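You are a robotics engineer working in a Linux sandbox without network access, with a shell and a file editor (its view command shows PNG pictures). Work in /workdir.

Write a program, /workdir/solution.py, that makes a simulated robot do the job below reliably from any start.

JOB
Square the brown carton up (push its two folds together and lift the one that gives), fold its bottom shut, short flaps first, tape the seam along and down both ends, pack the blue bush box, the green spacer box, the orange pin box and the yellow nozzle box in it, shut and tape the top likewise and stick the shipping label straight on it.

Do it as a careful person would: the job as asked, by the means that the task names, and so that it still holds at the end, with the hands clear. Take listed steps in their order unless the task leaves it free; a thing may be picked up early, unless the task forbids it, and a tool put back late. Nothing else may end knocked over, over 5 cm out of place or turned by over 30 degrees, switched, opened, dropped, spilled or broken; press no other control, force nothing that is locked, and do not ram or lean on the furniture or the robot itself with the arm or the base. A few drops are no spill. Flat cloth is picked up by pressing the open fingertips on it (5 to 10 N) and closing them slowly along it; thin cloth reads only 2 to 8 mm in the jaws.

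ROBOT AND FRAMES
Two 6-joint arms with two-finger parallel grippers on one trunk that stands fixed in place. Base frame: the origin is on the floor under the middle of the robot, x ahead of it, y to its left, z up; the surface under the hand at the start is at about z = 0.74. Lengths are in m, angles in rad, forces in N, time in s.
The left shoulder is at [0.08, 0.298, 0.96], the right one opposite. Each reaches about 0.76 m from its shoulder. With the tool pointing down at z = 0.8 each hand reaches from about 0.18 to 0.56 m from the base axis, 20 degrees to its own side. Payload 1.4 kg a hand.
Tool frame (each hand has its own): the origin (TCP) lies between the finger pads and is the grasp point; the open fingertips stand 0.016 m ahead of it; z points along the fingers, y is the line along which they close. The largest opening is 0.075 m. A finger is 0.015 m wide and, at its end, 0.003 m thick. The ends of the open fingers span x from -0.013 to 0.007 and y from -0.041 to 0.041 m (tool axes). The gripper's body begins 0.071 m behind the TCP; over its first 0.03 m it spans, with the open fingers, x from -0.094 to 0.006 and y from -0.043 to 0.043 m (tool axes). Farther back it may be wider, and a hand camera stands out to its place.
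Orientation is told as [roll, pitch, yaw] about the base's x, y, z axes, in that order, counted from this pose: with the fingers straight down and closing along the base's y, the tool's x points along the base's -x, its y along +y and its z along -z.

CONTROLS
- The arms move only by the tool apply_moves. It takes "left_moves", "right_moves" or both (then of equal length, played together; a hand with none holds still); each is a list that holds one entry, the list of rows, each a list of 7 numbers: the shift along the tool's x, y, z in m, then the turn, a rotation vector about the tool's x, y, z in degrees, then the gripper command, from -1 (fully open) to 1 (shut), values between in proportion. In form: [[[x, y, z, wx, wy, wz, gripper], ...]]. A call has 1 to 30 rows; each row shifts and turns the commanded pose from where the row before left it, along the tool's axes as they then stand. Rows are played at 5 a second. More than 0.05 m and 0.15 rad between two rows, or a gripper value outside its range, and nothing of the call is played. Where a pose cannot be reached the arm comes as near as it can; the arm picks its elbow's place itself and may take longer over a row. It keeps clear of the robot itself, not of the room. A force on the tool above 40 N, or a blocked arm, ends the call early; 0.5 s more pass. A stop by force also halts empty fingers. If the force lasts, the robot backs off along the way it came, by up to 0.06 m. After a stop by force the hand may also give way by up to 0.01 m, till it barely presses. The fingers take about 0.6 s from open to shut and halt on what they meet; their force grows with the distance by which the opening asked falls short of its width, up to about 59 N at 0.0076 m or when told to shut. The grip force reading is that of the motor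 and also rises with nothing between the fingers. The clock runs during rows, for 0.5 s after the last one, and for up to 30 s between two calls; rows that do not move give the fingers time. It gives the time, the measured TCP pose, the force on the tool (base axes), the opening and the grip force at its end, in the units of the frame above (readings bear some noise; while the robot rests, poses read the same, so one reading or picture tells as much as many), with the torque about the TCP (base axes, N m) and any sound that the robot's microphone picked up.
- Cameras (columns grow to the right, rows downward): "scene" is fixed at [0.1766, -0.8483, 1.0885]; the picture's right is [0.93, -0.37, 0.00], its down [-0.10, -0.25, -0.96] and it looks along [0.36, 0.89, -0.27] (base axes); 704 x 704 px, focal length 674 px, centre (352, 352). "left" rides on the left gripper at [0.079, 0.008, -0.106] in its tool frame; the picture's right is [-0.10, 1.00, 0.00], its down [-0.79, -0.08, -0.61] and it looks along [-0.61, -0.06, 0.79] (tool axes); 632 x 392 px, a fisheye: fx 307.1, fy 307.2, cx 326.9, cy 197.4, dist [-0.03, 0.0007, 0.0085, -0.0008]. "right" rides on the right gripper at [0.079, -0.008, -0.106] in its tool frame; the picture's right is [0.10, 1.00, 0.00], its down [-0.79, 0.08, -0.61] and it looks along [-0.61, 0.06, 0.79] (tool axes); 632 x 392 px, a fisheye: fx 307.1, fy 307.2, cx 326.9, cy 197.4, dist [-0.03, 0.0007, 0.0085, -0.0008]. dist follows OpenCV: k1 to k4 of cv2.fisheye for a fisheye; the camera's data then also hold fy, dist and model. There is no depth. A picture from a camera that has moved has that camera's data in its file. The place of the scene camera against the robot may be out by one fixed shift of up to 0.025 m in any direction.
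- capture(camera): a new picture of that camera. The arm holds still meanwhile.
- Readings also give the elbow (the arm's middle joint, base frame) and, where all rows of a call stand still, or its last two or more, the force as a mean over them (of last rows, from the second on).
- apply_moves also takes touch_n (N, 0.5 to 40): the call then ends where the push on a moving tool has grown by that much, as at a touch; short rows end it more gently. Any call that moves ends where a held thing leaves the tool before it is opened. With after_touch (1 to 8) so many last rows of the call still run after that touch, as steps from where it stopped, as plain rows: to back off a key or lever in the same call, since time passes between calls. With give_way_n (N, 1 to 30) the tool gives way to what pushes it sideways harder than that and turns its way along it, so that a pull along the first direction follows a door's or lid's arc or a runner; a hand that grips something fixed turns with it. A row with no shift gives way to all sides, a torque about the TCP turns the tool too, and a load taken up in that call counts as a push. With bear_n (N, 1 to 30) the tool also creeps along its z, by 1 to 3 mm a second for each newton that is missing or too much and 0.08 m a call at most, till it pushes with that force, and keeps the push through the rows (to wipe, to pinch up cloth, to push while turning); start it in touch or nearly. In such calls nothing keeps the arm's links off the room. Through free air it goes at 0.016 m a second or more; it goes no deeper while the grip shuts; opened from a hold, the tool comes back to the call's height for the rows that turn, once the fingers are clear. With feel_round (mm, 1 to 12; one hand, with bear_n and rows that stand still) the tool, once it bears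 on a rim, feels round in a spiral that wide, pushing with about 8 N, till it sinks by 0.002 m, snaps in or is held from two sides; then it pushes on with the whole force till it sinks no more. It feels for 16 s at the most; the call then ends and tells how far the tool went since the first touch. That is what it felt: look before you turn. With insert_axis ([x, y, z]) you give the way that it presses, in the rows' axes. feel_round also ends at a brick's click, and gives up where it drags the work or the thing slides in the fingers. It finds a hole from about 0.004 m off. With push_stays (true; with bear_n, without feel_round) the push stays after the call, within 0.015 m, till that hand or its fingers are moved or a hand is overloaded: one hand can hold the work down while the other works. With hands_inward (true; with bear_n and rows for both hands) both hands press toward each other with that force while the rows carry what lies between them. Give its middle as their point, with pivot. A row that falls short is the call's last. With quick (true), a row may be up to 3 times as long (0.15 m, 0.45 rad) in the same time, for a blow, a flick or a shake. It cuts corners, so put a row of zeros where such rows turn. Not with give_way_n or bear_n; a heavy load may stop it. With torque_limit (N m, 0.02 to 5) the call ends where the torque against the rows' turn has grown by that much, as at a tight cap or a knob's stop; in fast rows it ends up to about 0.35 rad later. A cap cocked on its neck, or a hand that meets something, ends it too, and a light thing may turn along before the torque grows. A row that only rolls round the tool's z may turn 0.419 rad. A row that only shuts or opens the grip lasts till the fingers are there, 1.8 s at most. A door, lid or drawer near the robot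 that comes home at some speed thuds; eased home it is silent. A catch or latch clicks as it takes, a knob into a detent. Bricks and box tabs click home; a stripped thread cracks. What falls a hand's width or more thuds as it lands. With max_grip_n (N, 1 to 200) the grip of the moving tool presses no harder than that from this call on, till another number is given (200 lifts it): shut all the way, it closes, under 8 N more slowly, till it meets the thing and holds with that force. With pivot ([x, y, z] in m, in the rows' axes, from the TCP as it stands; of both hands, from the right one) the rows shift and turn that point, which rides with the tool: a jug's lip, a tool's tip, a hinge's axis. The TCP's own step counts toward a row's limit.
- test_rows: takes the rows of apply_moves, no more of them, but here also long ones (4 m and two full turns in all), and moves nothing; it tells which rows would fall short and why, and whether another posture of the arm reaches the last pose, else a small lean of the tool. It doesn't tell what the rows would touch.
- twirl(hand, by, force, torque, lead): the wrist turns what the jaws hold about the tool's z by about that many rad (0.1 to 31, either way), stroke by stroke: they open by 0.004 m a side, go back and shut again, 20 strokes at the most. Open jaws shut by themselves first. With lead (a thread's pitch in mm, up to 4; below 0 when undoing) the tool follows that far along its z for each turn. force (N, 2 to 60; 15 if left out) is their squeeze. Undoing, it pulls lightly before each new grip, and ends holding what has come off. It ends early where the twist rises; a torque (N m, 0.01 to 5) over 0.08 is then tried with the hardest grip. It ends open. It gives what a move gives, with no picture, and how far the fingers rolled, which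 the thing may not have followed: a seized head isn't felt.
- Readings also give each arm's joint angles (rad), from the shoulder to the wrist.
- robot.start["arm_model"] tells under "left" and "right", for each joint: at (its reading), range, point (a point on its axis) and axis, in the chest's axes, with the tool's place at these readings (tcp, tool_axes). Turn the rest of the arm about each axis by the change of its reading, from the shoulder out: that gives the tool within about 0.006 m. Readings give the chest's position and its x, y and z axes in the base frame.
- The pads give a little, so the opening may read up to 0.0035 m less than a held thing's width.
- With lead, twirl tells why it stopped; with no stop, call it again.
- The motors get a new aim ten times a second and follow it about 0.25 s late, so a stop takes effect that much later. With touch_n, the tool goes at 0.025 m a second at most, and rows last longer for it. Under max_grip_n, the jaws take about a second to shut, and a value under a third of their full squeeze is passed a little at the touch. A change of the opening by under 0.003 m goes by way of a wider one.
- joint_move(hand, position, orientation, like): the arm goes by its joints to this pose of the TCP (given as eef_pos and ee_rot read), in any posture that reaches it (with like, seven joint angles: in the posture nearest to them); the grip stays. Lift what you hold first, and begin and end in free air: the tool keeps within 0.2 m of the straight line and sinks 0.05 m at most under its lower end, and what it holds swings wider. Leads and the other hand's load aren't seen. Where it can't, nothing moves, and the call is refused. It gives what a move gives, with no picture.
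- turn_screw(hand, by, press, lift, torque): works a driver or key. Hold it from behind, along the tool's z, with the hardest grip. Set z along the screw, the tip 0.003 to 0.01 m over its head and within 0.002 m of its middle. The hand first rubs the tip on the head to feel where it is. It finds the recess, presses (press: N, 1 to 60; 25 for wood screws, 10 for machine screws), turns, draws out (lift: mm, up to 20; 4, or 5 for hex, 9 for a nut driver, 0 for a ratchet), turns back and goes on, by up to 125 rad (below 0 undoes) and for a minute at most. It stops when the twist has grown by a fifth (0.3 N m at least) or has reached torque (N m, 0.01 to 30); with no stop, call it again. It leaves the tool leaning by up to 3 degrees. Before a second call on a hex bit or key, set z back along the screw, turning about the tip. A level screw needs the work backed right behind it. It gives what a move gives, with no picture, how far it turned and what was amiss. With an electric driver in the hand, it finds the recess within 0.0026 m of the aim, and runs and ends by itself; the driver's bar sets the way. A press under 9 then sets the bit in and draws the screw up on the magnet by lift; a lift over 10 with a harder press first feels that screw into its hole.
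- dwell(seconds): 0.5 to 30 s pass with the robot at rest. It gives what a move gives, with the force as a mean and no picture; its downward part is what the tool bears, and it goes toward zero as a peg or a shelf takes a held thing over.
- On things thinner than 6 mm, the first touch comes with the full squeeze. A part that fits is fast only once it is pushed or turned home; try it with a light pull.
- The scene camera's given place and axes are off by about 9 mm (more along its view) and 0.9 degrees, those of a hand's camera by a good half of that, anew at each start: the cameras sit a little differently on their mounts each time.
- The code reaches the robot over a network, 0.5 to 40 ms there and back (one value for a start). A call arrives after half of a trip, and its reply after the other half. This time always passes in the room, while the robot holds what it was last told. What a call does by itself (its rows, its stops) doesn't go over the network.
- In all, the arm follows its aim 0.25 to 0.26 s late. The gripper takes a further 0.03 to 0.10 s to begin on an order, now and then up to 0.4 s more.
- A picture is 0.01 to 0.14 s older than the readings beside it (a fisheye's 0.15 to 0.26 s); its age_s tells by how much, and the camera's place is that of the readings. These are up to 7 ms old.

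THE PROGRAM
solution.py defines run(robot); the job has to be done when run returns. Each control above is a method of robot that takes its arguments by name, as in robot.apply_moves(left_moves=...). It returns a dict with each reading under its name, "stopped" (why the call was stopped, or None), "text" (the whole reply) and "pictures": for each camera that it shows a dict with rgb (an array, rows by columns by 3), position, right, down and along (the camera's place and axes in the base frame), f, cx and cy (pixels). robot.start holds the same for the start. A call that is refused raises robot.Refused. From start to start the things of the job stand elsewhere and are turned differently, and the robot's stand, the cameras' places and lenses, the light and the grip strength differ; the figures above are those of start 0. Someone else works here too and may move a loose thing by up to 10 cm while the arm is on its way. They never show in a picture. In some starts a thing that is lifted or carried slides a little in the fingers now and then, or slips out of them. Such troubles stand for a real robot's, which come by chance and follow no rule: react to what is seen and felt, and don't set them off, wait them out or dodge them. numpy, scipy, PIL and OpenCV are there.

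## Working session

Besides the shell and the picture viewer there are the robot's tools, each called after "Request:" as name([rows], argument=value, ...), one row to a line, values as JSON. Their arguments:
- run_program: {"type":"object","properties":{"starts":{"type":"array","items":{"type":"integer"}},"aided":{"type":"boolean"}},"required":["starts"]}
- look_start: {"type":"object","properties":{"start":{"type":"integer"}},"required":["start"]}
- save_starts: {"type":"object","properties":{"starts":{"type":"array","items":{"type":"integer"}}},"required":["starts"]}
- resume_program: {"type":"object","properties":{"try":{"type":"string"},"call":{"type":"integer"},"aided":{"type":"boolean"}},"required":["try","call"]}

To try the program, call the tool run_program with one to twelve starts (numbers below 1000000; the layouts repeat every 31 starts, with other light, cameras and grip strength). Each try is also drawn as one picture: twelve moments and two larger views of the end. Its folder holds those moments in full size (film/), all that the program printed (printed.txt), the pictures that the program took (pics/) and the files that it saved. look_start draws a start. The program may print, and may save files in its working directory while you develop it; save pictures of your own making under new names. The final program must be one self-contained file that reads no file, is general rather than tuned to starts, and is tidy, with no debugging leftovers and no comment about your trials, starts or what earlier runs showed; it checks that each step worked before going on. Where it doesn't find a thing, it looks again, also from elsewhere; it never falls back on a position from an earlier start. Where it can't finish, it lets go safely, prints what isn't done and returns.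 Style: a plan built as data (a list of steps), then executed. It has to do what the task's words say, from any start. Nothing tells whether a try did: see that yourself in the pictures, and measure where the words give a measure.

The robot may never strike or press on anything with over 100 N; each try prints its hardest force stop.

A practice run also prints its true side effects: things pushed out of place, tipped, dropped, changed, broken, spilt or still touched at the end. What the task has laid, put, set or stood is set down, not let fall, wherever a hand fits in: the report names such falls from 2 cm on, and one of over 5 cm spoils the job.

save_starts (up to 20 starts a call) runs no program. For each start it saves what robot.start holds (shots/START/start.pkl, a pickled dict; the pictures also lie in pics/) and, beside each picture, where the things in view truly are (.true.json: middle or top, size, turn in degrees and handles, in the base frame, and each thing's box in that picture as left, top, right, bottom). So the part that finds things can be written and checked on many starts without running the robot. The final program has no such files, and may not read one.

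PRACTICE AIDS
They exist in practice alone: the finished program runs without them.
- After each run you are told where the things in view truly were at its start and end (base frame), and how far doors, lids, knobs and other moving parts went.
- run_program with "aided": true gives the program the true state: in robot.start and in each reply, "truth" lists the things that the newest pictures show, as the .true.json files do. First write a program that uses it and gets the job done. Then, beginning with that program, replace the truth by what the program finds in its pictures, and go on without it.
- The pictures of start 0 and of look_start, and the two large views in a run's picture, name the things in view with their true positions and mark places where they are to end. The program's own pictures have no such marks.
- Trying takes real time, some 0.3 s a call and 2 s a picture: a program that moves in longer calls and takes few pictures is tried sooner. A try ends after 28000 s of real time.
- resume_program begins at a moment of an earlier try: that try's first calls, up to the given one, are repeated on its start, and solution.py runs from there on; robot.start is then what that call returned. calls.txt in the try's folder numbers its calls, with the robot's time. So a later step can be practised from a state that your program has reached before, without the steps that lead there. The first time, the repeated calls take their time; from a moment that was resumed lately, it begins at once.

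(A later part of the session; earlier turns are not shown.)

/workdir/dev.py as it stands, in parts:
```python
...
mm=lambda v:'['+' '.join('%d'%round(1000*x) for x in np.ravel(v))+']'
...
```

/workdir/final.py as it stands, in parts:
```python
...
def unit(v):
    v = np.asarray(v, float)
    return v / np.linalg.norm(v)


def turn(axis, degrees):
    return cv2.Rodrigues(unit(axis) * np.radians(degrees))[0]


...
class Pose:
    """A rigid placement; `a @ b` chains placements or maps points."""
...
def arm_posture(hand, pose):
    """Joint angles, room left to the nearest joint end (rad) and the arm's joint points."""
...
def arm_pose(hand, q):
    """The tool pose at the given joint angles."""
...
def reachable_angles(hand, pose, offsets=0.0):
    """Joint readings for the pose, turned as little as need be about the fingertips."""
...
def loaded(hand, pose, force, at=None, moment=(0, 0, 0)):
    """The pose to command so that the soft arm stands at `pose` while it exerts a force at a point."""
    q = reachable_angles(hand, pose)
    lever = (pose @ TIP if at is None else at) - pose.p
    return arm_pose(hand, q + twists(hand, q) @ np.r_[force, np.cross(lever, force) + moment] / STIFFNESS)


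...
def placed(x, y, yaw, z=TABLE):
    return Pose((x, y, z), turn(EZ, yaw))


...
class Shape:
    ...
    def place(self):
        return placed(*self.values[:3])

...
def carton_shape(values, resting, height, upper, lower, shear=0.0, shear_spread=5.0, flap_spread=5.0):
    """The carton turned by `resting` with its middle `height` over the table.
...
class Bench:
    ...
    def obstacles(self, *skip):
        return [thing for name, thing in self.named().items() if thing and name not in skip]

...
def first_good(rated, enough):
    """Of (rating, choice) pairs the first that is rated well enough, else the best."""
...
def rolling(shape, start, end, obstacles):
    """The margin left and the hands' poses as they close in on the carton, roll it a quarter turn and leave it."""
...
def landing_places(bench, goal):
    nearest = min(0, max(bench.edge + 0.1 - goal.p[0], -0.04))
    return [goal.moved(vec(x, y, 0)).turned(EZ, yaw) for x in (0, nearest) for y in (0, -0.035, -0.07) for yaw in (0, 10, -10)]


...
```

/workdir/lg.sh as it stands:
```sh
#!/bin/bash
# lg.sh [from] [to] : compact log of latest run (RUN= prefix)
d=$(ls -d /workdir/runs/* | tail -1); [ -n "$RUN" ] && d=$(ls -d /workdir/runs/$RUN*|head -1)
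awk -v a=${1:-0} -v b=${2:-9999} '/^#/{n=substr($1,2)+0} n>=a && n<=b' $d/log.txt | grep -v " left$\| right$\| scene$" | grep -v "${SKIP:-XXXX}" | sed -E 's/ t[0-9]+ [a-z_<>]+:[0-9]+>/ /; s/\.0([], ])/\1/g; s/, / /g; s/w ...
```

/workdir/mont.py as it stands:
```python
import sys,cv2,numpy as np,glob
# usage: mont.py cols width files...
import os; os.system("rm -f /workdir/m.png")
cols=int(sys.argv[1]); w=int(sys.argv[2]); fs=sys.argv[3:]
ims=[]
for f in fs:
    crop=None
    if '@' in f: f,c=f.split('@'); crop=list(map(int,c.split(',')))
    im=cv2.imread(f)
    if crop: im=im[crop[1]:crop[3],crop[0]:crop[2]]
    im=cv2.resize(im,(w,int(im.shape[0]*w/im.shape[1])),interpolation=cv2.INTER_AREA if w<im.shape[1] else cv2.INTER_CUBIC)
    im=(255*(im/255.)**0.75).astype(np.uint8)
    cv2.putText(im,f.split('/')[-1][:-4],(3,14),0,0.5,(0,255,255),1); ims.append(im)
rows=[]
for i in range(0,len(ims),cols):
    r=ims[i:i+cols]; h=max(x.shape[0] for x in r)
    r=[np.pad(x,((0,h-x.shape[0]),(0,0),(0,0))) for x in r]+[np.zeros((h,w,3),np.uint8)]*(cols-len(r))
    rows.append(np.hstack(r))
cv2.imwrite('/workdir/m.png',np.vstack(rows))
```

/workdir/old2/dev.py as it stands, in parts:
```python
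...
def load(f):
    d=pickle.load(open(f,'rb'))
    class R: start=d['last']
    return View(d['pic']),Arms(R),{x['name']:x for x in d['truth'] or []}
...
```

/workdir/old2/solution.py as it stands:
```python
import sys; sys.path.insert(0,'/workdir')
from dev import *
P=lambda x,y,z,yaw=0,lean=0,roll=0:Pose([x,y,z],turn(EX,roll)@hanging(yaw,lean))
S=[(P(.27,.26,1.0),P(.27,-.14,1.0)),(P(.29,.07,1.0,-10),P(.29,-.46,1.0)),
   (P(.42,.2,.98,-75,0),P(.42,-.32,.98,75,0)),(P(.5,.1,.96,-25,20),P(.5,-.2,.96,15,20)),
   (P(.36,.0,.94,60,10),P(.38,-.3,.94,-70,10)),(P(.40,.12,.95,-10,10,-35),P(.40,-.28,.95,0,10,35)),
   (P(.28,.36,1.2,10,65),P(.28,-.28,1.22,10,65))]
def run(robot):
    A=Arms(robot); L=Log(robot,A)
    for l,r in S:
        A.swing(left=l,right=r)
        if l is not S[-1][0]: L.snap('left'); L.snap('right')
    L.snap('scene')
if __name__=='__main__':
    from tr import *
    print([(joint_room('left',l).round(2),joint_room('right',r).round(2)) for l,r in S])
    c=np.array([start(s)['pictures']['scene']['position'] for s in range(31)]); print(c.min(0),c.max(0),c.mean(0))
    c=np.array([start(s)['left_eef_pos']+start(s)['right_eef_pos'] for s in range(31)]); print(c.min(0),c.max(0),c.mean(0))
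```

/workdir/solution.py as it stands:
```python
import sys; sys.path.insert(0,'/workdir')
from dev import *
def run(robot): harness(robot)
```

```bash
cd /workdir; RUN=102_start1 W=260 ./lg.sh 332 364; echo; RUN=102_start127 W=220 ./lg.sh 1 999 | awk '/== 7/,/== 8/' | head -30
```

```text
   fit card [437 -129] [-24 2 90 90 90 89 -0 -1 -2 -1] a0.84 n588
2.01 2.00 1.93 1.97 1.87 1.81 1.77 1.74 1.74 1.69 1.91 4.98 2.19 2.07 2.09 1.64 1.53 1.51 contrast
#333 t525 :3 c[399 -207 876] t90 in[433 -127 921] y-23 lbf=94 rw=88
== 7 turn the carton over
   fit card [437 -129] [-24 2 90 89 90 89 -0 -1 -1 -1] a0.85 n583
#337 :78 |l [472 5 868] F[-4 0 2] c[399 -207 876] t90 in[433 -127 921] y-23 lbf=94 rw=88
#338 :78 |r [316 -270 931] F[1 -2 0] w75 c[399 -207 876] t90 in[433 -127 921] y-23 lbf=94
#339 :78 |r [388 -244 882] F[-1 0 1] w60 c[399 -207 876] t90 in[433 -127 921] y-23 lbf=94 rw=88
   fit card [435 -127] [-23 2 90 90 90 90 0 1 -1 0] a0.84 n462
#343 :269 |l [452 -17 870] F[4 -1 -1] |r [395 -219 884] F[0 -1 1] w60 c[399 -203 877] t90 in[434 -124 921] y-24 rw=88
#344 :272 |l [436 -6 858] F[-2 1 2] |r [420 -216 866] F[-3 1 2] w60 c[440 -201 876] t90 in[451 -115 921] y-7 rw=88
#345 :272 |l [448 22 853] F[0 0 -1] |r [413 -241 862] F[-1 1 0] w60 c[440 -201 876] t90 in[451 -115 921] y-7 rw=88
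#346 :78 |l [440 88 973] F[-3 1 0] c[440 -201 876] t90 in[451 -115 921] y-7 rw=88
#347 :78 |l [447 97 982] F[2 0 1] c[440 -201 876] t90 in[451 -115 921] y-7 rw=88
#348 :78 |r [297 -182 1043] F[-3 0 -1] w60 c[440 -201 876] t90 in[451 -115 921] y-7 rw=88
#349 :78 |r [314 -180 1062] F[0 0 -1] w60 c[440 -201 876] t90 in[451 -115 921] y-7 rw=88
   fit card [463 -129] [-9 4 91 91 90 90 0 0 -2 3] a0.38 n513
   fit card [466 -129] [-7 3 90 91 90 90 0 0 -1 2] a0.34 n495
   fit card [463 -128] [-9 4 91 91 90 90 0 0 -2 3] a0.39 n510
   fit card [463 -128] [-9 4 91 91 90 90 0 0 -2 3] a0.39 n509
   fit card [468 -130] [-5 4 90 93 90 90 0 -1 1 1] a0.34 n519
   fit card [468 -132] [-4 4 92 94 90 90 0 -0 2 2] a0.30 n550
   fit card [522 -119] [-6 -3 90 90 89 90 0 -1 0 -0] a0.39 n513
   fit card [453 -118] [-6 3 90 90 87 89 -1 -1 -0 -2] a0.90 n592
   fit card [453 -118] [-6 3 90 90 90 89 -1 -1 -0 -2] a0.89 n576
#353 :78 |l [398 62 918] F[-2 0 0] c[440 -201 876] t90 in[451 -115 921] y-7 lbf=93 rw=88
#354 :78 |l [446 25 872] F[-2 2 2] c[440 -201 876] t90 in[451 -115 921] y-7 lbf=93 rw=88
#355 :78 |r [448 -246 898] F[-1 -1 2] w60 c[440 -201 876] t90 in[451 -115 921] y-7 lbf=93 rw=88
#356 :78 |r [444 -242 881] F[-1 0 1] w60 c[440 -201 876] t90 in[451 -115 921] y-7 lbf=93 rw=88
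   fit card [452 -117] [-8 2 90 90 90 90 -2 -2 1 1] a0.75 n389
#360 :269 |l [439 -1 874] F[0 0 0] |r [438 -214 882] F[0 0 1] w60 c[439 -199 876] t90 in[451 -113 921] y-8 lbf=93 rw=88
#361 :272 |l [448 20 853] F[0 0 0] |r [414 -242 863] F[-2 1 0] w60 c[423 -201 876] t90 in[441 -116 921] y-12 lbf=93 rw=88
#362 :78 |l [440 90 973] F[0 0 -2] c[423 -201 876] t90 in[441 -116 921] y-12 lbf=93 rw=88
#363 :78 |l [446 96 981] F[-2 0 -1] c[423 -201 876] t90 in[441 -116 921] y-12 lbf=93 rw=88
#364 :78 |r [299 -184 1041] F[2 0 1] w60 c[423 -201 876] t90 in[441 -116 921] y-12 lbf=93 rw=88

== 7 turn the carton over
   fit card [441 -134] [-30 0 90 89 90 88 1 -1 -0 0] a0.85 n516
#279 :78 |l [495 -44 884] F[-3 0 1] c[392 -209 876] t90 in[437 -135 921] y-31 btf=2 lbf=95 rw=89
#280 :78 |r [302 -274 936] F[2 -2 0] w75 c[392 -209 876] t90 in[437 -135 921] y-31 btf=2 lbf=95 rw=89
#281 :78 |r [382 -252 874] F[-1 -1 2] w60 c[392 -209 876] t90 in[437 -135 921] y-31 btf=2 lbf=95 rw=89
   fit card [443 -129] [-30 1 90 89 90 89 0 -1 -0 1] a0.83 n412
#285 :269 |l [481 -60 882] F[2 4 0] |r [396 -226 874] F[-2 -3 -5] w60 c[393 -207 877] t90 in[438 -133 921] y-31 lbf=95 rw=89
#286 :272 |l [458 -27 874] F[1 7 1] |r [433 -218 862] F[-1 -7 0] w60 c[421 -198 864] t89 lbf=93 rw=89
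#287 :272 |l [466 -2 870] F[-2 1 0] |r [427 -242 862] F[-4 2 1] w60 c[422 -199 863] t89 lbf=93 rw=89
#288 :78 |l [451 82 980] F[2 0 0] c[422 -199 863] t89 lbf=93 rw=89
#289 :78 |l [453 90 990] F[1 -1 0] c[422 -199 863] t89 lbf=93 rw=89
#290 :78 |r [295 -176 1047] F[2 -1 0] w60 c[422 -199 863] t89 lbf=93 rw=89
#291 :78 |r [308 -183 1059] F[1 1 2] w60 c[422 -199 863] t89 lbf=93 rw=89
   fit card [445 -112] [-13 1 90 89 90 85 -0 -3 1 -0] a0.80 n480
   fit card [443 -129] [5 -7 90 83 91 90 -1 0 0 -2] a0.34 n627
   fit card [438 -51] [-39 -11 82 90 90 89 0 -3 -2 0] a0.42 n646
   fit card [439 -64] [-35 -8 82 90 90 91 -1 -3 -1 0] a0.35 n581
   fit card [439 -57] [-37 -10 82 90 90 90 -0 -4 -1 0] a0.40 n610
   fit card [419 -124] [4 10 85 90 90 94 -0 1 -0 -2] a0.37 n606
   fit card [435 -97] [-11 5 90 90 90 90 -0 -0 -1 0] a0.30 n527
   fit card [422 -23] [-55 -29 90 90 90 88 -1 -3 -1 0] a0.37 n578
   fit card [445 -113] [-13 1 90 89 90 88 -0 -3 1 -0] a0.80 n477
   fit card [445 -112] [-13 1 90 89 90 85 -0 -2 1 0] a0.81 n491
#298 :78 |l [438 2 868] F[-3 0 3] c[422 -199 863] t89 lbf=93 rw=89
#299 :78 |r [353 -277 1120] F[0 -1 1] w60 c[422 -199 863] t89 lbf=93 rw=89
#300 :78 |r [398 -238 859] F[0 -1 0] w60 c[422 -199 863] t89 lbf=93 rw=89
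   fit card [446 -109] [-13 0 90 90 90 90 0 2 2 2] a0.81 n388
#304 :269 |l [428 -18 870] F[-2 3 -1] |r [403 -212 860] F[0 -2 0] w60 c[422 -198 864] t89 rw=89
#305 :272 |l [450 -71 822] F[0 6 0] |r [381 -245 815] F[-4 -5 1] w59.8 c[379 -226 792] t90 rw=89
#306 :272 |l [463 -48 820] F[-5 1 2] |r [370 -267 816] F[-2 2 3] w59.8 c[379 -226 792] t90 rw=89
```

```bash
cd /workdir; RUN=100_start1 W=220 ./lg.sh 1 999 | awk '/== 7/,/== 8/' | grep -v "fit card" | head -12; ls -d runs/100_start1* runs/102_start1/; cat > /tmp/a.py <<'E'
import sys; sys.path.insert(0,'/workdir')
from dev import *
for r in ('100_start1/','102_start1/'):
  for i in (1,6,7):
    f=glob.glob('/workdir/runs/%sstate_%02d_*'%(r,i))
    if f:
        job=pickle.load(open(f[0],'rb'))[0]; print(r,i,np.degrees(job.arms.offsets['left']),np.degrees(job.arms.offsets['right']))
E
python3 /tmp/a.py; grep -E "^#(343|344|345|360|361) " runs/102_start1/log.txt | cut -c1-400
```

```text
runs/100_start1
runs/100_start13
runs/100_start18
runs/102_start1/
100_start1/ 1 [ 0.437  0.734 -1.381  1.804  1.618  0.62 ] [-0.833 -0.694  0.827 -0.36  -1.561 -1.748]
102_start1/ 1 [ 0.421  0.905 -1.589  1.847  1.629  0.515] [-0.786 -0.464  0.578 -0.325 -1.536 -1.665]
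102_start1/ 6 [ 0.421  0.905 -1.589  1.847  1.629  0.515] [-0.786 -0.464  0.578 -0.325 -1.536 -1.665]
102_start1/ 7 [ 0.421  0.905 -1.589  1.847  1.629  0.515] [-0.786 -0.464  0.578 -0.325 -1.536 -1.665]
#343 t543 tip_over:303>roll:269 |l [452 -17 870] F[4 -1 -1] w0.0 |r [395 -219 884] F[0 -1 1] w60.0 c[399 -203 877] t90 in[434 -124 921] y-24.0 bbf=90 fbf=90 rbf=90 rw=88
#344 t549 tip_over:303>roll:272 |l [436 -6 858] F[-2 1 2] w0.0 |r [420 -216 866] F[-3 1 2] w60.0 c[440 -201 876] t90 in[451 -115 921] y-7.0 bbf=90 fbf=90 rbf=90 rw=88
#345 t550 tip_over:303>roll:272 |l [448 22 853] F[0 0 -1] w0.0 |r [413 -241 862] F[-1 1 0] w60.0 c[440 -201 876] t90 in[451 -115 921] y-7.0 bbf=90 fbf=90 rbf=90 rw=88
#360 t592 tip_over:303>roll:269 |l [439 -1 874] F[0 0 0] w0.0 |r [438 -214 882] F[0 0 1] w60.0 c[439 -199 876] t90 in[451 -113 921] y-8.0 bbf=90 fbf=90 lbf=93 rw=88
#361 t598 tip_over:303>roll:272 |l [448 20 853] F[0 0 0] w0.0 |r [414 -242 863] F[-2 1 0] w60.0 c[423 -201 876] t90 in[441 -116 921] y-12.0 bbf=90 fbf=90 lbf=93 rw=88
```

```bash
cd /workdir; python3 mont.py 3 640 runs/102_start1/o34[012]_*.png runs/102_start1/o35[789]_*.png; RUN=102_start1 W=200 SKIP="fit card\|:78" ./lg.sh 360 470; for r in $(ls runs | grep -E "start1$"); do echo $r $(grep -c "== 8" runs/$r/log.txt); done
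```

```text
#360 :269 |l [439 -1 874] F[0 0 0] |r [438 -214 882] F[0 0 1] w60 c[439 -199 876] t90 in[451 -113 921] y-8 lbf=93 rw=88
#361 :272 |l [448 20 853] F[0 0 0] |r [414 -242 863] F[-2 1 0] w60 c[423 -201 876] t90 in[441 -116 921] y-12 lbf=93 rw=88
#376 :269 |l [446 -7 876] F[2 1 0] |r [421 -214 883] F[0 -2 2] w60 c[421 -198 876] t90 in[441 -113 921] y-13 lbf=93 rw=88
#377 :272 |l [448 21 853] F[0 0 -1] |r [414 -243 862] F[-3 2 2] w60 c[417 -197 876] t90 in[424 -111 921] y-5 lbf=93 rw=88
#391 :269 |l [408 3 876] F[1 0 0] |r [415 -209 884] F[0 0 0] w60 c[413 -193 876] t90 in[423 -106 921] y-6 lbf=93 rw=88
#392 :272 |l [448 20 852] F[0 -1 -1] |r [414 -244 862] F[-1 1 0] w60 c[415 -199 876] t90 in[432 -114 921] y-11 lbf=93 rw=88
#407 :269 |l [429 -4 873] F[0 2 0] |r [415 -213 884] F[0 -2 2] w59.8 c[413 -196 876] t90 lbf=93 rw=88
#408 :272 |l [447 19 854] F[4 -1 -2] |r [415 -242 862] F[-2 2 1] w60 c[415 -198 876] t90 lbf=93 rw=88
#423 :269 |l [420 -1 874] F[-1 1 -2] |r [416 -210 884] F[0 -1 -3] w60 c[413 -194 876] t90 in[427 -108 921] y-9 lbf=93 rw=88
#424 :272 |l [448 20 852] F[-1 -1 -2] |r [414 -242 862] F[-2 1 0] w60 c[413 -198 876] t90 in[427 -113 921] y-10 lbf=93 rw=88
044_start1 0
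045_start1 0
046_start1 0
047_start1 0
048_start1 0
049_start1 0
050_start1 0
051_start1 0
052_start1 0
053_start1 0
054_start1 0
055_start1 0
056_start1 0
057_start1 0
058_start1 0
059_start1 0
060_start1 0
061_start1 0
062_start1 1
063_start1 0
064_start1 0
065_start1 0
066_start1 0
067_start1 0
068_start1 0
069_start1 1
070_start1 0
097_start1 0
100_start1 0
102_start1 0
```

View /workdir/m.png

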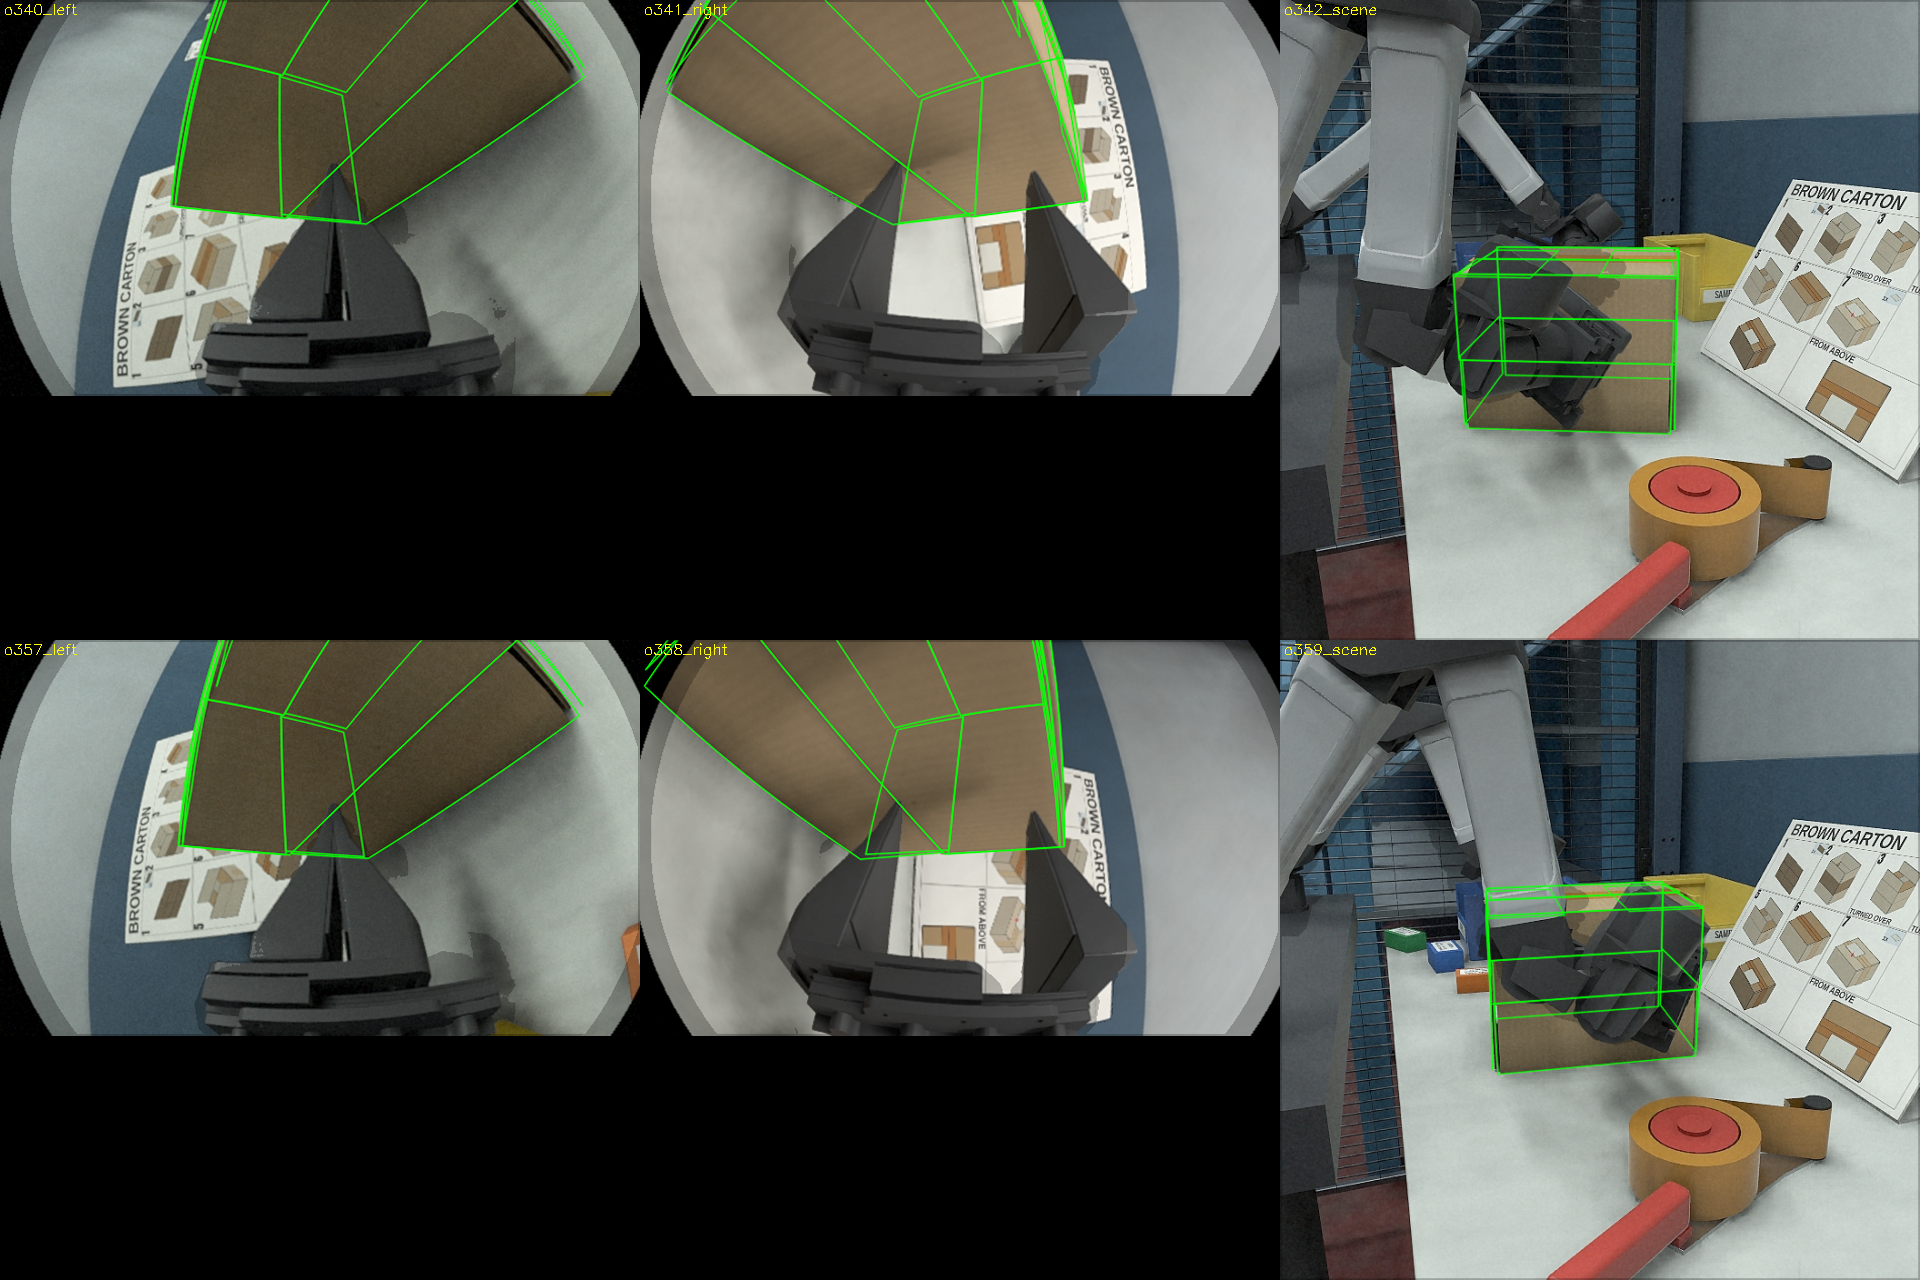

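```bash
cd /workdir; cat > /tmp/a.py <<'E'
import sys; sys.path.insert(0,'/workdir')
from dev import *
for r in ('102_start1/','102_start127/','102_start126/'):
    job=pickle.load(open(glob.glob('/workdir/runs/%sstate_07_*'%r)[0],'rb'))[0]
    B=job.bench; K=B.standing
    shape=carton_shape((*K.p[:2],K.yaw),*BOTTOM_UP); grip=.005*EZ
    start=shape.place@Pose(grip+vec(0,0,BOTTOM_UP[1])); x,y,_=B.work.p
    ends=(place @ Pose(turn(EY, 90) @ grip + ON_ITS_END[1] * EZ) for place in landing_places(B, placed(x+.025,y,-22)))
    m,(end,tr)=first_good((rolling(shape,start,e,B.obstacles('carton')) for e in ends),.011)
    print(r,m,mm(end.p),end.yaw)
    for i in (1,5,9):
      for h in HANDS:
        p=tr[h][i]; inw=SIDE[h]*unit(tr['right'][i]@TIP-tr['left'][i]@TIP); L=loaded(h,p,8*inw)
        rdg=arm_pose(h,reachable_angles(h,L,job.arms.offsets[h]))
        print(i,h,'tcp',mm(p.p),'delta',mm(L@TIP-p@TIP),'in %.1f'%(1000*(L@TIP-p@TIP)@inw),'reading',mm(rdg.p),'q',np.round(arm_posture(h,p)[0],2))
E
python3 /tmp/a.py; grep -h "roll:269\|roll:272" runs/102_start{126,129,130,138,139,148}/log.txt | cut -c1-150 | sed -E 's/ t[0-9]+ [a-z_<>]+:[0-9]+>/ /' | awk 'NR<=40'
```

```text
102_start1/ 0.014837397514821635 [440 -121 863] -12.0
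1 left tcp [478 -32 882] delta [-9 -5 2] in 7.9 reading [465 -31 890] q [ 0.35  0.95  1.6  -0.39  0.43  1.49]
1 right tcp [393 -226 882] delta [-4 5 3] in 3.2 reading [394 -220 883] q [-0.27  0.56  2.76 -1.33  0.61  1.69]
5 left tcp [470 -24 944] delta [-8 -5 3] in 7.3 reading [457 -24 951] q [ 0.34  0.72  1.69 -0.16  0.51  1.62]
5 right tcp [405 -226 944] delta [-1 4 5] in 3.6 reading [407 -219 945] q [-0.28  0.24  2.28  0.31  0.5   1.63]
9 left tcp [461 -17 865] delta [-8 -5 4] in 6.9 reading [449 -18 875] q [ 0.35  0.85  1.81 -0.34  0.58  1.77]
9 right tcp [419 -225 865] delta [3 4 5] in 4.1 reading [419 -217 864] q [-0.26  0.84  1.74  1.16  0.52  1.48]
102_start127/ 0.012303564679985023 [450 -111 863] -12.0
1 left tcp [493 -42 882] delta [-8 -5 4] in 8.7 reading [474 -66 886] q [0.36 1.13 1.07 0.45 0.38 1.24]
1 right tcp [386 -225 882] delta [-3 5 4] in 3.0 reading [393 -227 876] q [-0.25  0.49  2.84 -1.29  0.73  1.84]
5 left tcp [483 -23 944] delta [-8 -5 3] in 7.9 reading [463 -46 949] q [0.33 0.81 1.48 0.12 0.46 1.51]
5 right tcp [407 -221 944] delta [0 4 5] in 3.4 reading [415 -224 944] q [-0.26  0.23  2.28  0.35  0.51  1.79]
9 left tcp [471 -7 864] delta [-8 -5 4] in 7.2 reading [452 -29 875] q [ 0.32  0.87  1.82 -0.45  0.57  1.71]
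9 right tcp [429 -215 865] delta [3 4 4] in 4.3 reading [436 -217 862] q [-0.23  0.92  1.62  1.32  0.5   1.54]
102_start126/ 0.02057655759686587 [440 -122 863] -22.0
1 left tcp [494 -34 883] delta [-7 -6 5] in 8.3 reading [489 -39 887] q [0.34 1.1  1.09 0.58 0.45 1.39]
1 right tcp [406 -226 882] delta [-4 6 3] in 3.4 reading [401 -218 878] q [-0.26  0.57  2.72 -1.32  0.65  1.72]
5 left tcp [487 -28 944] delta [-7 -6 4] in 8.0 reading [481 -34 948] q [0.34 0.93 1.16 0.64 0.46 1.44]
5 right tcp [403 -223 944] delta [-1 4 5] in 3.3 reading [399 -216 948] q [-0.27  0.15  2.42  0.08  0.54  1.84]
9 left tcp [479 -23 865] delta [-8 -5 4] in 8.0 reading [472 -28 869] q [0.33 1.02 1.35 0.34 0.47 1.47]
9 right tcp [401 -220 865] delta [3 3 5] in 3.3 reading [400 -215 871] q [-0.27  0.65  2.09  0.73  0.44  1.8 ]
#91 roll:269 |l [374 89 853] F[1 6 -2] w0.0 |r [387 -190 843] F[0 -6 0] w60.2 c[378 -51 742] t0 rw=89
#92 roll:272 |l [468 46 881] F[0 9 0] w0.0 |r [409 -223 879] F[-3 -10 0] w60.2 c[333 -68 878] t90 in[418 -85 923] y-101.0 rw=90
#93 roll:272 |l [472 71 881] F[-4 0 1] w0.0 |r [405 -245 880] F[-2 1 1] w60.2 c[333 -68 876] t90 in[418 -85 921] y-101.0 rw=90
#308 roll:269 |l [491 -37 884] F[6 6 -2] w0.0 |r [402 -223 876] F[-5 -7 0] w59.9 c[410 -210 876] t90 in[446 -131 922] y-25.0 bbf=90 
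#309 roll:272 |l [487 -3 866] F[2 0 0] w0.0 |r [390 -238 866] F[2 -2 -2] w59.9 c[400 -200 863] t88 bbf=90 fbf=90 lbf=93 rbf=90 rw=88
#325 roll:269 |l [456 -13 867] F[5 5 0] w0.0 |r [369 -201 860] F[-2 -5 0] w59.9 c[403 -199 863] t88 bbf=90 fbf=90
#326 roll:272 |l [412 -25 823] F[1 11 3] w0.0 |r [326 -213 822] F[-6 -10 4] w59.7 c[332 -199 792] t90 bbf=90 fbf=90
#327 roll:272 |l [422 -7 820] F[-3 0 2] w0.0 |r [317 -234 822] F[0 1 1] w59.9 c[331 -199 792] t90 bbf=90 fbf=90
#81 roll:269 |l [460 -76 841] F[2 6 0] w0.0 |r [453 -358 851] F[2 -8 -1] w60.1 c[457 -214 742] t0 rw=90
#82 roll:272 |l [497 -45 878] F[2 9 6] w0.0 |r [393 -305 880] F[-6 -10 3] w60.1 c[348 -135 876] t90 in[427 -169 921] y-113.0 rw=92
#83 roll:272 |l [505 -23 869] F[-1 0 1] w0.0 |r [385 -327 878] F[-2 2 0] w60.1 c[348 -134 876] t90 in[427 -169 921] y-113.0 rw=92
#296 roll:269 |l [496 -49 873] F[-2 7 0] w0.0 |r [408 -240 887] F[-3 -6 0] w60.1 c[418 -222 877] t90 in[453 -143 922] y-23.0 bbf=90 
#297 roll:272 |l [493 -4 857] F[-7 0 2] w0.0 |r [400 -240 866] F[-1 1 0] w60.1 c[409 -198 863] t89 bbf=90 fbf=90 lbf=96 rbf=90 rw=89
#313 roll:269 |l [472 -14 856] F[-3 7 0] w0.0 |r [376 -202 870] F[-2 -7 -1] w60.1 c[411 -196 863] t89 bbf=90
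#314 roll:272 |l [459 -94 820] F[2 13 5] w0.0 |r [377 -288 819] F[-7 -11 4] w59.8 c[380 -264 792] t90 bbf=90
#315 roll:272 |l [470 -73 811] F[-3 0 2] w0.0 |r [365 -307 819] F[-1 1 1] w60.1 c[379 -264 792] t90 bbf=90
#108 roll:269 |l [398 -42 835] F[-1 12 0] w0.0 |r [387 -336 851] F[-1 -9 0] w60.0 c[394 -190 742] t0 rw=91
#109 roll:272 |l [497 -13 881] F[2 9 4] w0.0 |r [384 -289 882] F[-7 -9 1] w60.0 c[340 -117 878] t90 in[420 -150 923] y-113.0 rw=93
#110 roll:272 |l [502 6 872] F[-1 0 0] w0.0 |r [379 -309 882] F[-3 4 3] w60.0 c[339 -117 876] t90 in[419 -151 921] y-113.0 rw=93
#333 roll:269 |l [493 -33 876] F[6 8 -2] w0.0 |r [390 -236 892] F[-3 -10 1] w59.6 c[409 -218 876] t90 in[445 -139 922] y-25.0 bbf=90
#334 roll:272 |l [494 12 864] F[-4 -1 1] w0.0 |r [392 -235 870] F[-1 1 0] w59.6 c[403 -193 863] t89 bbf=90 fbf=90 lbf=95 rbf=90 rw=9
#350 roll:269 |l [469 2 864] F[6 10 -1] w0.0 |r [362 -199 875] F[-3 -10 0] w59.6 c[404 -192 863] t89 bbf=90 fbf=90
#351 roll:272 |l [462 -42 828] F[2 11 5] w0.0 |r [366 -250 819] F[-6 -12 1] w59.6 c[373 -225 792] t90 in[411 -147 748] y154.0 bbf=90
#352 roll:272 |l [471 -23 817] F[-7 0 1] w0.0 |r [358 -268 822] F[-1 2 2] w59.6 c[373 -225 792] t90 in[411 -147 748] y154.0 bbf=90 f
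#83 roll:269 |l [418 -23 851] F[-1 9 1] w0.0 |r [413 -321 851] F[-1 -4 1] w60.2 c[426 -171 742] t0 in[381 -170 829] y-91.0 rw=89
#84 roll:272 |l [491 -6 888] F[1 8 5] w0.0 |r [392 -287 880] F[-4 -10 2] w60.2 c[350 -111 877] t90 in[430 -142 922] y-112.0 rw=91
#85 roll:272 |l [500 14 881] F[1 -1 -1] w0.0 |r [384 -306 878] F[-1 3 1] w60.2 c[349 -110 876] t90 in[430 -142 921] y-112.0 rw=90
#297 roll:269 |l [503 -12 886] F[-2 9 1] w0.0 |r [403 -215 893] F[-3 -9 0] w59.9 c[424 -196 876] t90 in[461 -118 921] y-25.0 bbf=90 
#298 roll:272 |l [488 2 870] F[-3 0 1] w0.0 |r [400 -231 867] F[-3 3 1] w59.9 c[412 -196 863] t89 bbf=90 fbf=90 lbf=94 rbf=90 rw=89
#299 roll:272 |l [492 13 869] F[-2 0 0] w0.0 |r [398 -241 868] F[0 1 0] w59.9 c[412 -196 863] t89 bbf=90 fbf=90 lbf=94 rbf=90 rw=89
#316 roll:269 |l [459 4 868] F[5 9 0] w0.0 |r [368 -203 876] F[-4 -9 -2] w59.9 c[414 -194 863] t89 fbf=90
#317 roll:272 |l [456 -5 827] F[1 4 2] w0.0 |r [369 -218 820] F[-2 -4 3] w59.9 c[382 -193 792] t90 fbf=90
#318 roll:272 |l [463 12 822] F[-3 0 2] w0.0 |r [362 -238 820] F[-1 2 2] w59.9 c[381 -193 792] t90 fbf=90
#82 roll:269 |l [398 -77 852] F[0 2 -3] w0.0 |r [416 -346 848] F[-2 1 1] w59.9 c[407 -207 742] t0 rw=87
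#83 roll:272 |l [474 -52 884] F[1 6 4] w0.0 |r [391 -298 887] F[-4 -6 6] w59.6 c[334 -136 876] t90 in[415 -166 921] y-110.0 rw=87
#84 roll:272 |l [488 -29 875] F[1 0 0] w0.0 |r [376 -320 878] F[2 -2 -2] w59.9 c[334 -136 876] t90 in[415 -166 921] y-110.0 rw=86
#296 roll:269 |l [455 -34 882] F[5 3 0] w0.0 |r [375 -208 860] F[-2 -2 -4] w59.6 c[364 -195 876] t90 in[407 -120 921] y-29.0 bbf=90 
#297 roll:272 |l [464 -37 867] F[7 6 0] w0.0 |r [402 -218 862] F[-5 -5 4] w59.6 c[391 -207 863] t89 bbf=90 fbf=90 lbf=94 rbf=90 rw=8
#298 roll:272 |l [476 -14 862] F[-5 2 2] w0.0 |r [391 -241 860] F[-2 1 1] w59.6 c[391 -207 863] t89 bbf=90 fbf=90 lbf=94 rbf=90 rw=8
#314 roll:269 |l [439 -23 865] F[5 2 0] w0.0 |r [374 -205 845] F[-1 -3 -2] w59.6 c[392 -205 863] t89 bbf=90 fbf=90 rw=89
```

```bash
cd /workdir; grep -n "left the tool\|out of reach\|stopped" runs/102_start1/log.txt | cut -c1-520; RUN=102_start1/ ; n=$(grep "left the tool" runs/102_start1/log.txt | head -1 | cut -d' ' -f1 | tr -d '#'); RUN=102_start1 W=120 SKIP="fit " ./lg.sh $((n-8)) $((n+10)); sed -n 1,325p src/k_tape.py | grep -n "def "
```

```text
38:#25 t50 shift_a_box:97>take_box:57 |l [294 195 780] F[0 0 4] w60.5 c[400 -95 742] t0 in[355 -95 828] y-90.0 rw=2stopped in row 4 (left hand): the force on the tool passed its limit at 40 N (the readings are from after the stop); the commanded
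39:#26 t51 shift_a_box:97>take_box:63 |l [293 194 781] F[0 0 0] w60.0 c[400 -95 742] t0 in[355 -95 828] y-90.0 rw=2stopped in row 2 (left hand): the force on the tool changed by as much as was asked; the commanded pose now lies on the row's line
60:#38 t84 shift_a_box:97>take_box:63 |l [296 189 790] F[0 -1 1] w0.0 c[400 -95 742] t0 in[355 -95 828] y-90.0 rw=2stopped in row 2 (left hand): the force on the tool changed by as much as was asked; the commanded pose now lies on the row's line
83:#52 t114 shift_a_box:98>set_box:80 |l [253 436 774] F[0 0 -3] w44.8 in[355 -95 828] y-90.0 rw=2stopped in row 1 (left hand): the force on the tool changed by as much as was asked; the commanded pose now lies on the row's line
303:#237 t376 lay_strip:268>travel:78 |r [442 -494 815] F[4 -3 0] w0.0 c[393 -201 876] t90 in[429 -122 921] y-24.0 bbf=76 fbf=74 ftf=4 lbf=94 rbf=89stopped in row 12 (right hand): the held thing left the tool; the commanded pose is now the measured one
#229 :173 |r [345 -532 845] F[-2 3 0] w70.1 c[392 -202 876] t90 in[428 -124 921] y-24 ftf=6 lbf=94
#231 :78 |r [367 -521 850] F[-2 2 0] w70.1 c[392 -202 876] t90 in[428 -123 921] y-24 ftf=6 lbf=94
#232 :78 |r [368 -526 849] F[2 0 0] w70.1 c[392 -202 876] t90 in[428 -123 921] y-24 ftf=6 lbf=94
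#234 :91 |r [373 -522 758] F[-1 0 2] w70.1 c[392 -202 876] t90 in[428 -123 921] y-24 ftf=5 lbf=94
#235 :92 |r [373 -521 758] F[0 -1 2] w21.8 c[392 -202 876] t90 in[428 -123 921] y-24 ftf=5 lbf=94
#236 :94 |r [376 -520 770] F[1 0 -6] w21.8 c[392 -202 876] t90 in[428 -123 921] y-24 ftf=5 lbf=94
#237 :78 |r [442 -494 815] F[4 -3 0] c[393 -201 876] t90 in[429 -122 921] y-24 bbf=76 fbf=74 ftf=4 lbf=94 rbf=89stopped 
#238 :78 |l [334 -78 941] F[1 0 19] w74.9 c[393 -201 876] t90 in[428 -122 921] y-24 bbf=89 ftf=4 lbf=94
#239 :176 |r [442 -494 816] F[1 -1 0] w74.9 c[393 -201 876] t90 in[428 -122 921] y-24 bbf=89 ftf=4 lbf=94
#240 :78 |r [400 -480 1020] F[1 -1 0] w74.9 c[393 -201 876] t90 in[428 -122 921] y-24 bbf=89 ftf=4 lbf=94 rw=88
#243 :78 |r [417 -537 848] F[-1 1 0] w69.8 c[393 -201 876] t90 in[428 -122 921] y-24 lbf=94
#245 :91 |r [428 -524 760] F[0 0 1] w69.8 c[393 -201 876] t90 in[428 -122 921] y-24 lbf=94
#246 :92 |r [427 -523 759] F[-1 2 2] w21.8 c[393 -201 876] t90 in[428 -122 921] y-24 lbf=94
#247 :94 |r [428 -524 771] F[2 -1 -5] w21.8 c[393 -201 876] t90 in[428 -122 921] y-24 lbf=94
40:def gun_frame(place, lift=0.0):
44:def bearing_gun(gun, grip, push=(0, 0, 0)):
49:def gun_on(carton, along, z, tilt):
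55:def holds_gun(job):
59:def check_gun(job):
64:def gun_reach(grip, *places):
68:def gun_rest(bench):
72:    def merit(place):
82:def take_gun(job, take, grip):
102:def find_fallen_gun(job):
120:def reaching(points, gap, obstacles):
128:def tip_gun(job, gun):
135:def drag_gun(job, gun):
148:def recover_gun(job):
162:def lay_gun(job, place, grip):
180:def gun_stage(bench, goal):
188:    def lack(place, grip):
193:    def stages():
203:def move_gun(job, goal):
216:def ready_gun(job):
227:def return_gun(job):
231:def seen_grip(job, grip):
233:    def slid(v):
242:def roll_tape(job, way, grip, allowances):
261:def lay_strip(job):
286:def tape_contrast(views, carton, point, outward):
297:def is_taped(job):
312:def tape_seam(job):
```

```bash
cd /workdir; grep -E "^#" runs/102_start1/log.txt | grep "|l " | awk '{n=substr($1,2)+0; if(n>=205&&n<=340)print}' | sed -E 's/ c\[.*y-?[0-9.]+ / /' | cut -c1-170; sed -n 242,325p src/k_tape.py
```

```text
#205 t331 <genexpr>:204>fold_left_flap:170 |l [350 -54 980] F[1 0 0] w74.9 bbf=29 fbf=90 ftf=4 lbf=94 rbf=90 rw=88
#206 t332 <genexpr>:204>fold_left_flap:170 |l [348 -59 976] F[-1 4 2] w75.0 bbf=35 fbf=90 ftf=4 lbf=94 rbf=90 rw=88
#207 t333 <genexpr>:204>fold_left_flap:170 |l [344 -70 969] F[-2 4 6] w75.0 bbf=48 fbf=90 ftf=7 lbf=94 rbf=90 rw=88
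#208 t334 <genexpr>:204>fold_left_flap:170 |l [342 -76 964] F[-3 6 6] w75.0 bbf=60 fbf=90 ftf=8 lbf=94 rbf=90 rw=88
#209 t334 <genexpr>:204>fold_left_flap:170 |l [344 -80 958] F[0 4 8] w75.0 bbf=70 fbf=90 ftf=8 lbf=94 rbf=90 rw=88
#210 t335 <genexpr>:204>fold_left_flap:170 |l [338 -88 951] F[0 3 7] w74.9 bbf=86 fbf=90 ftf=9 lbf=94 rbf=90 rw=88
#211 t336 <genexpr>:204>fold_left_flap:170 |l [334 -89 948] F[0 1 9] w74.9 bbf=90 fbf=90 ftf=8 lbf=94 rbf=90 rw=88
#212 t336 <genexpr>:204>fold_left_flap:170 |l [337 -86 947] F[1 -1 8] w74.9 bbf=90 fbf=90 ftf=8 lbf=94 rbf=90 rw=88
#213 t338 <genexpr>:204>fold_left_flap:172 |l [343 -84 946] F[0 -1 12] w74.9 bbf=89 fbf=90 ftf=8 lbf=94 rbf=90 rw=88
#214 t339 <genexpr>:204>fold_left_flap:172 |l [340 -83 944] F[0 -1 15] w74.9 bbf=89 fbf=90 ftf=8 lbf=94 rbf=90 rw=88
#238 t377 lay_strip:268>travel:78 |l [334 -78 941] F[1 0 19] w74.9 bbf=89 fbf=90 ftf=4 lbf=94 rbf=90
#290 t454 tape_seam:317>lay_strip:276 |l [484 50 971] F[-4 1 0] w0.0 bbf=90 fbf=90 lbf=94 rbf=90 rw=88
#300 t466 tape_seam:317>lay_strip:279 |l [471 -74 953] F[-6 5 -3] w0.0 bbf=90 fbf=90 lbf=94 rbf=90 rw=88
#301 t467 tape_seam:317>lay_strip:280 |l [468 -76 938] F[-4 4 25] w0.0 bbf=90 fbf=90 lbf=94 rbf=90 rw=88
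#302 t468 tape_seam:317>lay_strip:280 |l [466 -76 933] F[-6 5 35] w0.0 bbf=90 btf=-3 fbf=90 lbf=94 rbf=90 rw=88
#321 t494 tape_seam:317>lay_strip:282 |l [484 52 970] F[2 0 0] w0.0 bbf=90 fbf=90 lbf=94 rbf=90 rw=88
#327 t514 is_taped:303>travel:78 |l [292 4 1004] F[0 -1 1] w74.7 bbf=90 fbf=90 lbf=94 rbf=90
#337 t531 travel_both:93>travel:78 |l [472 5 868] F[-4 0 2] w0.0 bbf=90 fbf=90 lbf=94 rbf=90 rw=88
def roll_tape(job, way, grip, allowances):
    """Lead the roller along its way. For each push, `allowances` keeps what makes up for the arm's give
    across that push and for where the card was met along it. Card that is felt early shifts the rest of the way."""
    arms, carton, early = job.arms, job.bench.standing, np.zeros(3)
    for along, z, tilt, ahead, up in way:
        gun, push = gun_on(carton, along, z, tilt).moved(early), carton.R @ vec(ahead, 0, up)
        shift = allowances.get((ahead, up), allowances[0, 0])
        trouble = arms.go("right", bearing_gun(gun.moved(shift), grip, push), speed=0.06)
        check_gun(job)
        miss = gun @ ROLLER - arms.pose("right") @ grip.inv() @ ROLLER
        if trouble and np.linalg.norm(miss) > 0.05:
            raise Failed("the tape gun was held up")
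        inward = np.outer(push, push) / max(push @ push, 1)
        shift = (np.eye(3) - inward) @ (shift + 0.7 * miss) + inward @ (allowances[0, 0] - miss)
        allowances[ahead, up] = np.clip(shift, -0.025, 0.025)
        if ahead == FEELING and miss @ push > 0:
            early = -inward @ miss


def lay_strip(job):
    """Tape up the far end, along the seam and down the near end, while the left hand keeps the carton down.

    Returns how the gun sits in the fingers."""
    arms, carton = job.arms, job.bench.standing
    ready = bearing_gun(gun_on(carton, *UP_FAR_END[0][:3]), TAPING_GRIP)
    for pose in (bearing_gun(gun_frame(GUN_STAGING, 0.03), TAPING_GRIP), ready.turned(EZ, -10, shoulder("right")), ready):
        job.travel("right", pose)
        check_gun(job)
    grip, allowances = seen_grip(job, TAPING_GRIP), {(0, 0): np.zeros(3)}
    roll_tape(job, UP_FAR_END, grip, allowances)
    grip = seen_grip(job, grip)
    roll_tape(job, FAR_HALF, grip, allowances)
    hold = carton @ fingertip(vec(0.03, 0.055, 2 * BOARD), hanging(-45, 37))
    aside = hold.moved(carton.R @ vec(-0.04, 0.12, 0.04))
    arms.play([{"left": straddle(carton)}, {"left": straddle(carton).ahead(-0.03)},
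               {"left": straddle(carton, 0.02, 0.14).ahead(-0.03), "left_gap": 0.0}, {"left": aside}], speed=0.12)
    roll_tape(job, NEAR_HALF, grip, allowances)
    arms.go("left", hold.moved(0.03 * EZ), speed=0.12)
    arms.bear("left", hold, -15 * EZ)
    roll_tape(job, DOWN_NEAR_END + TEAR_OFF, grip, allowances)
    arms.go("left", hold, hold.moved(0.03 * EZ), aside, speed=0.12)
    return grip


def tape_contrast(views, carton, point, outward):
    """How many times as strongly coloured the seam is there as the card beside it; None where it is not seen."""
    row = carton @ (point + np.outer((-0.05, -0.04, 0.04, 0.05, -0.012, -0.004, 0.004, 0.012), EY))
    for view in sorted(views, key=lambda v: -unit(v.pose.p - row[0]) @ carton.R @ outward):
        pixels = view.project(row)
        clear, colour = sample(view.hidden, pixels, 1) == 0, sample(view.saturation * view.value, pixels)
        if unit(view.pose.p - row[0]) @ carton.R @ outward > 0.15 and clear[:4].sum() > 1 and clear[4:].sum() > 1:
            return np.median(colour[4:][clear[4:]]) / max(np.median(colour[:4][clear[:4]]), 0.01)
    return None


def is_taped(job):
    """Look at the seam and both ends, from further places as long as a stretch is hidden."""
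    bench, views = job.bench, []
    for left, right in (((-0.17, 0.06, 0.09), (0.22, -0.15, 0.06)), ((-0.12, 0.12, 0.15), (0.14, -0.13, 0.14))):
        for h, place in zip(HANDS, (left, right)):
            target = bench.standing @ vec(-0.05 * SIDE[h], 0, 0)
            job.travel(h, watching(h, target, bench.standing @ place)[0], OPENING)
        views += job.sight.look(*HANDS, "scene")
        find_carton(job, SHUT, SPRUNG[-1], views=views)
        contrasts = [tape_contrast(views, bench.standing, *spot) for spot in SEAM]
        if None not in contrasts:
            break
    return min(bench.flaps[1::2]) > 75 and all(contrast > 1.15 for contrast in contrasts if contrast is not None)


def tape_seam(job):
    """Lay a strip, and a further one where the gun slips out or the strip does not cover the seam."""
    for _ in range(5):
        astride, place, grip = job.arms.aim("left"), ready_gun(job), TAPING_GRIP
        with suppress(Slipped):
            grip = lay_strip(job)
        lay_gun(job, place, grip)
        move_gun(job, place)
        if astride.apart(job.arms.aim("left"))[0] < 0.001 and is_held_shut(job):
            continue
        if is_taped(job):
            return
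        fold_flaps(job)
    raise Failed("the tape does not cover the seam")
```

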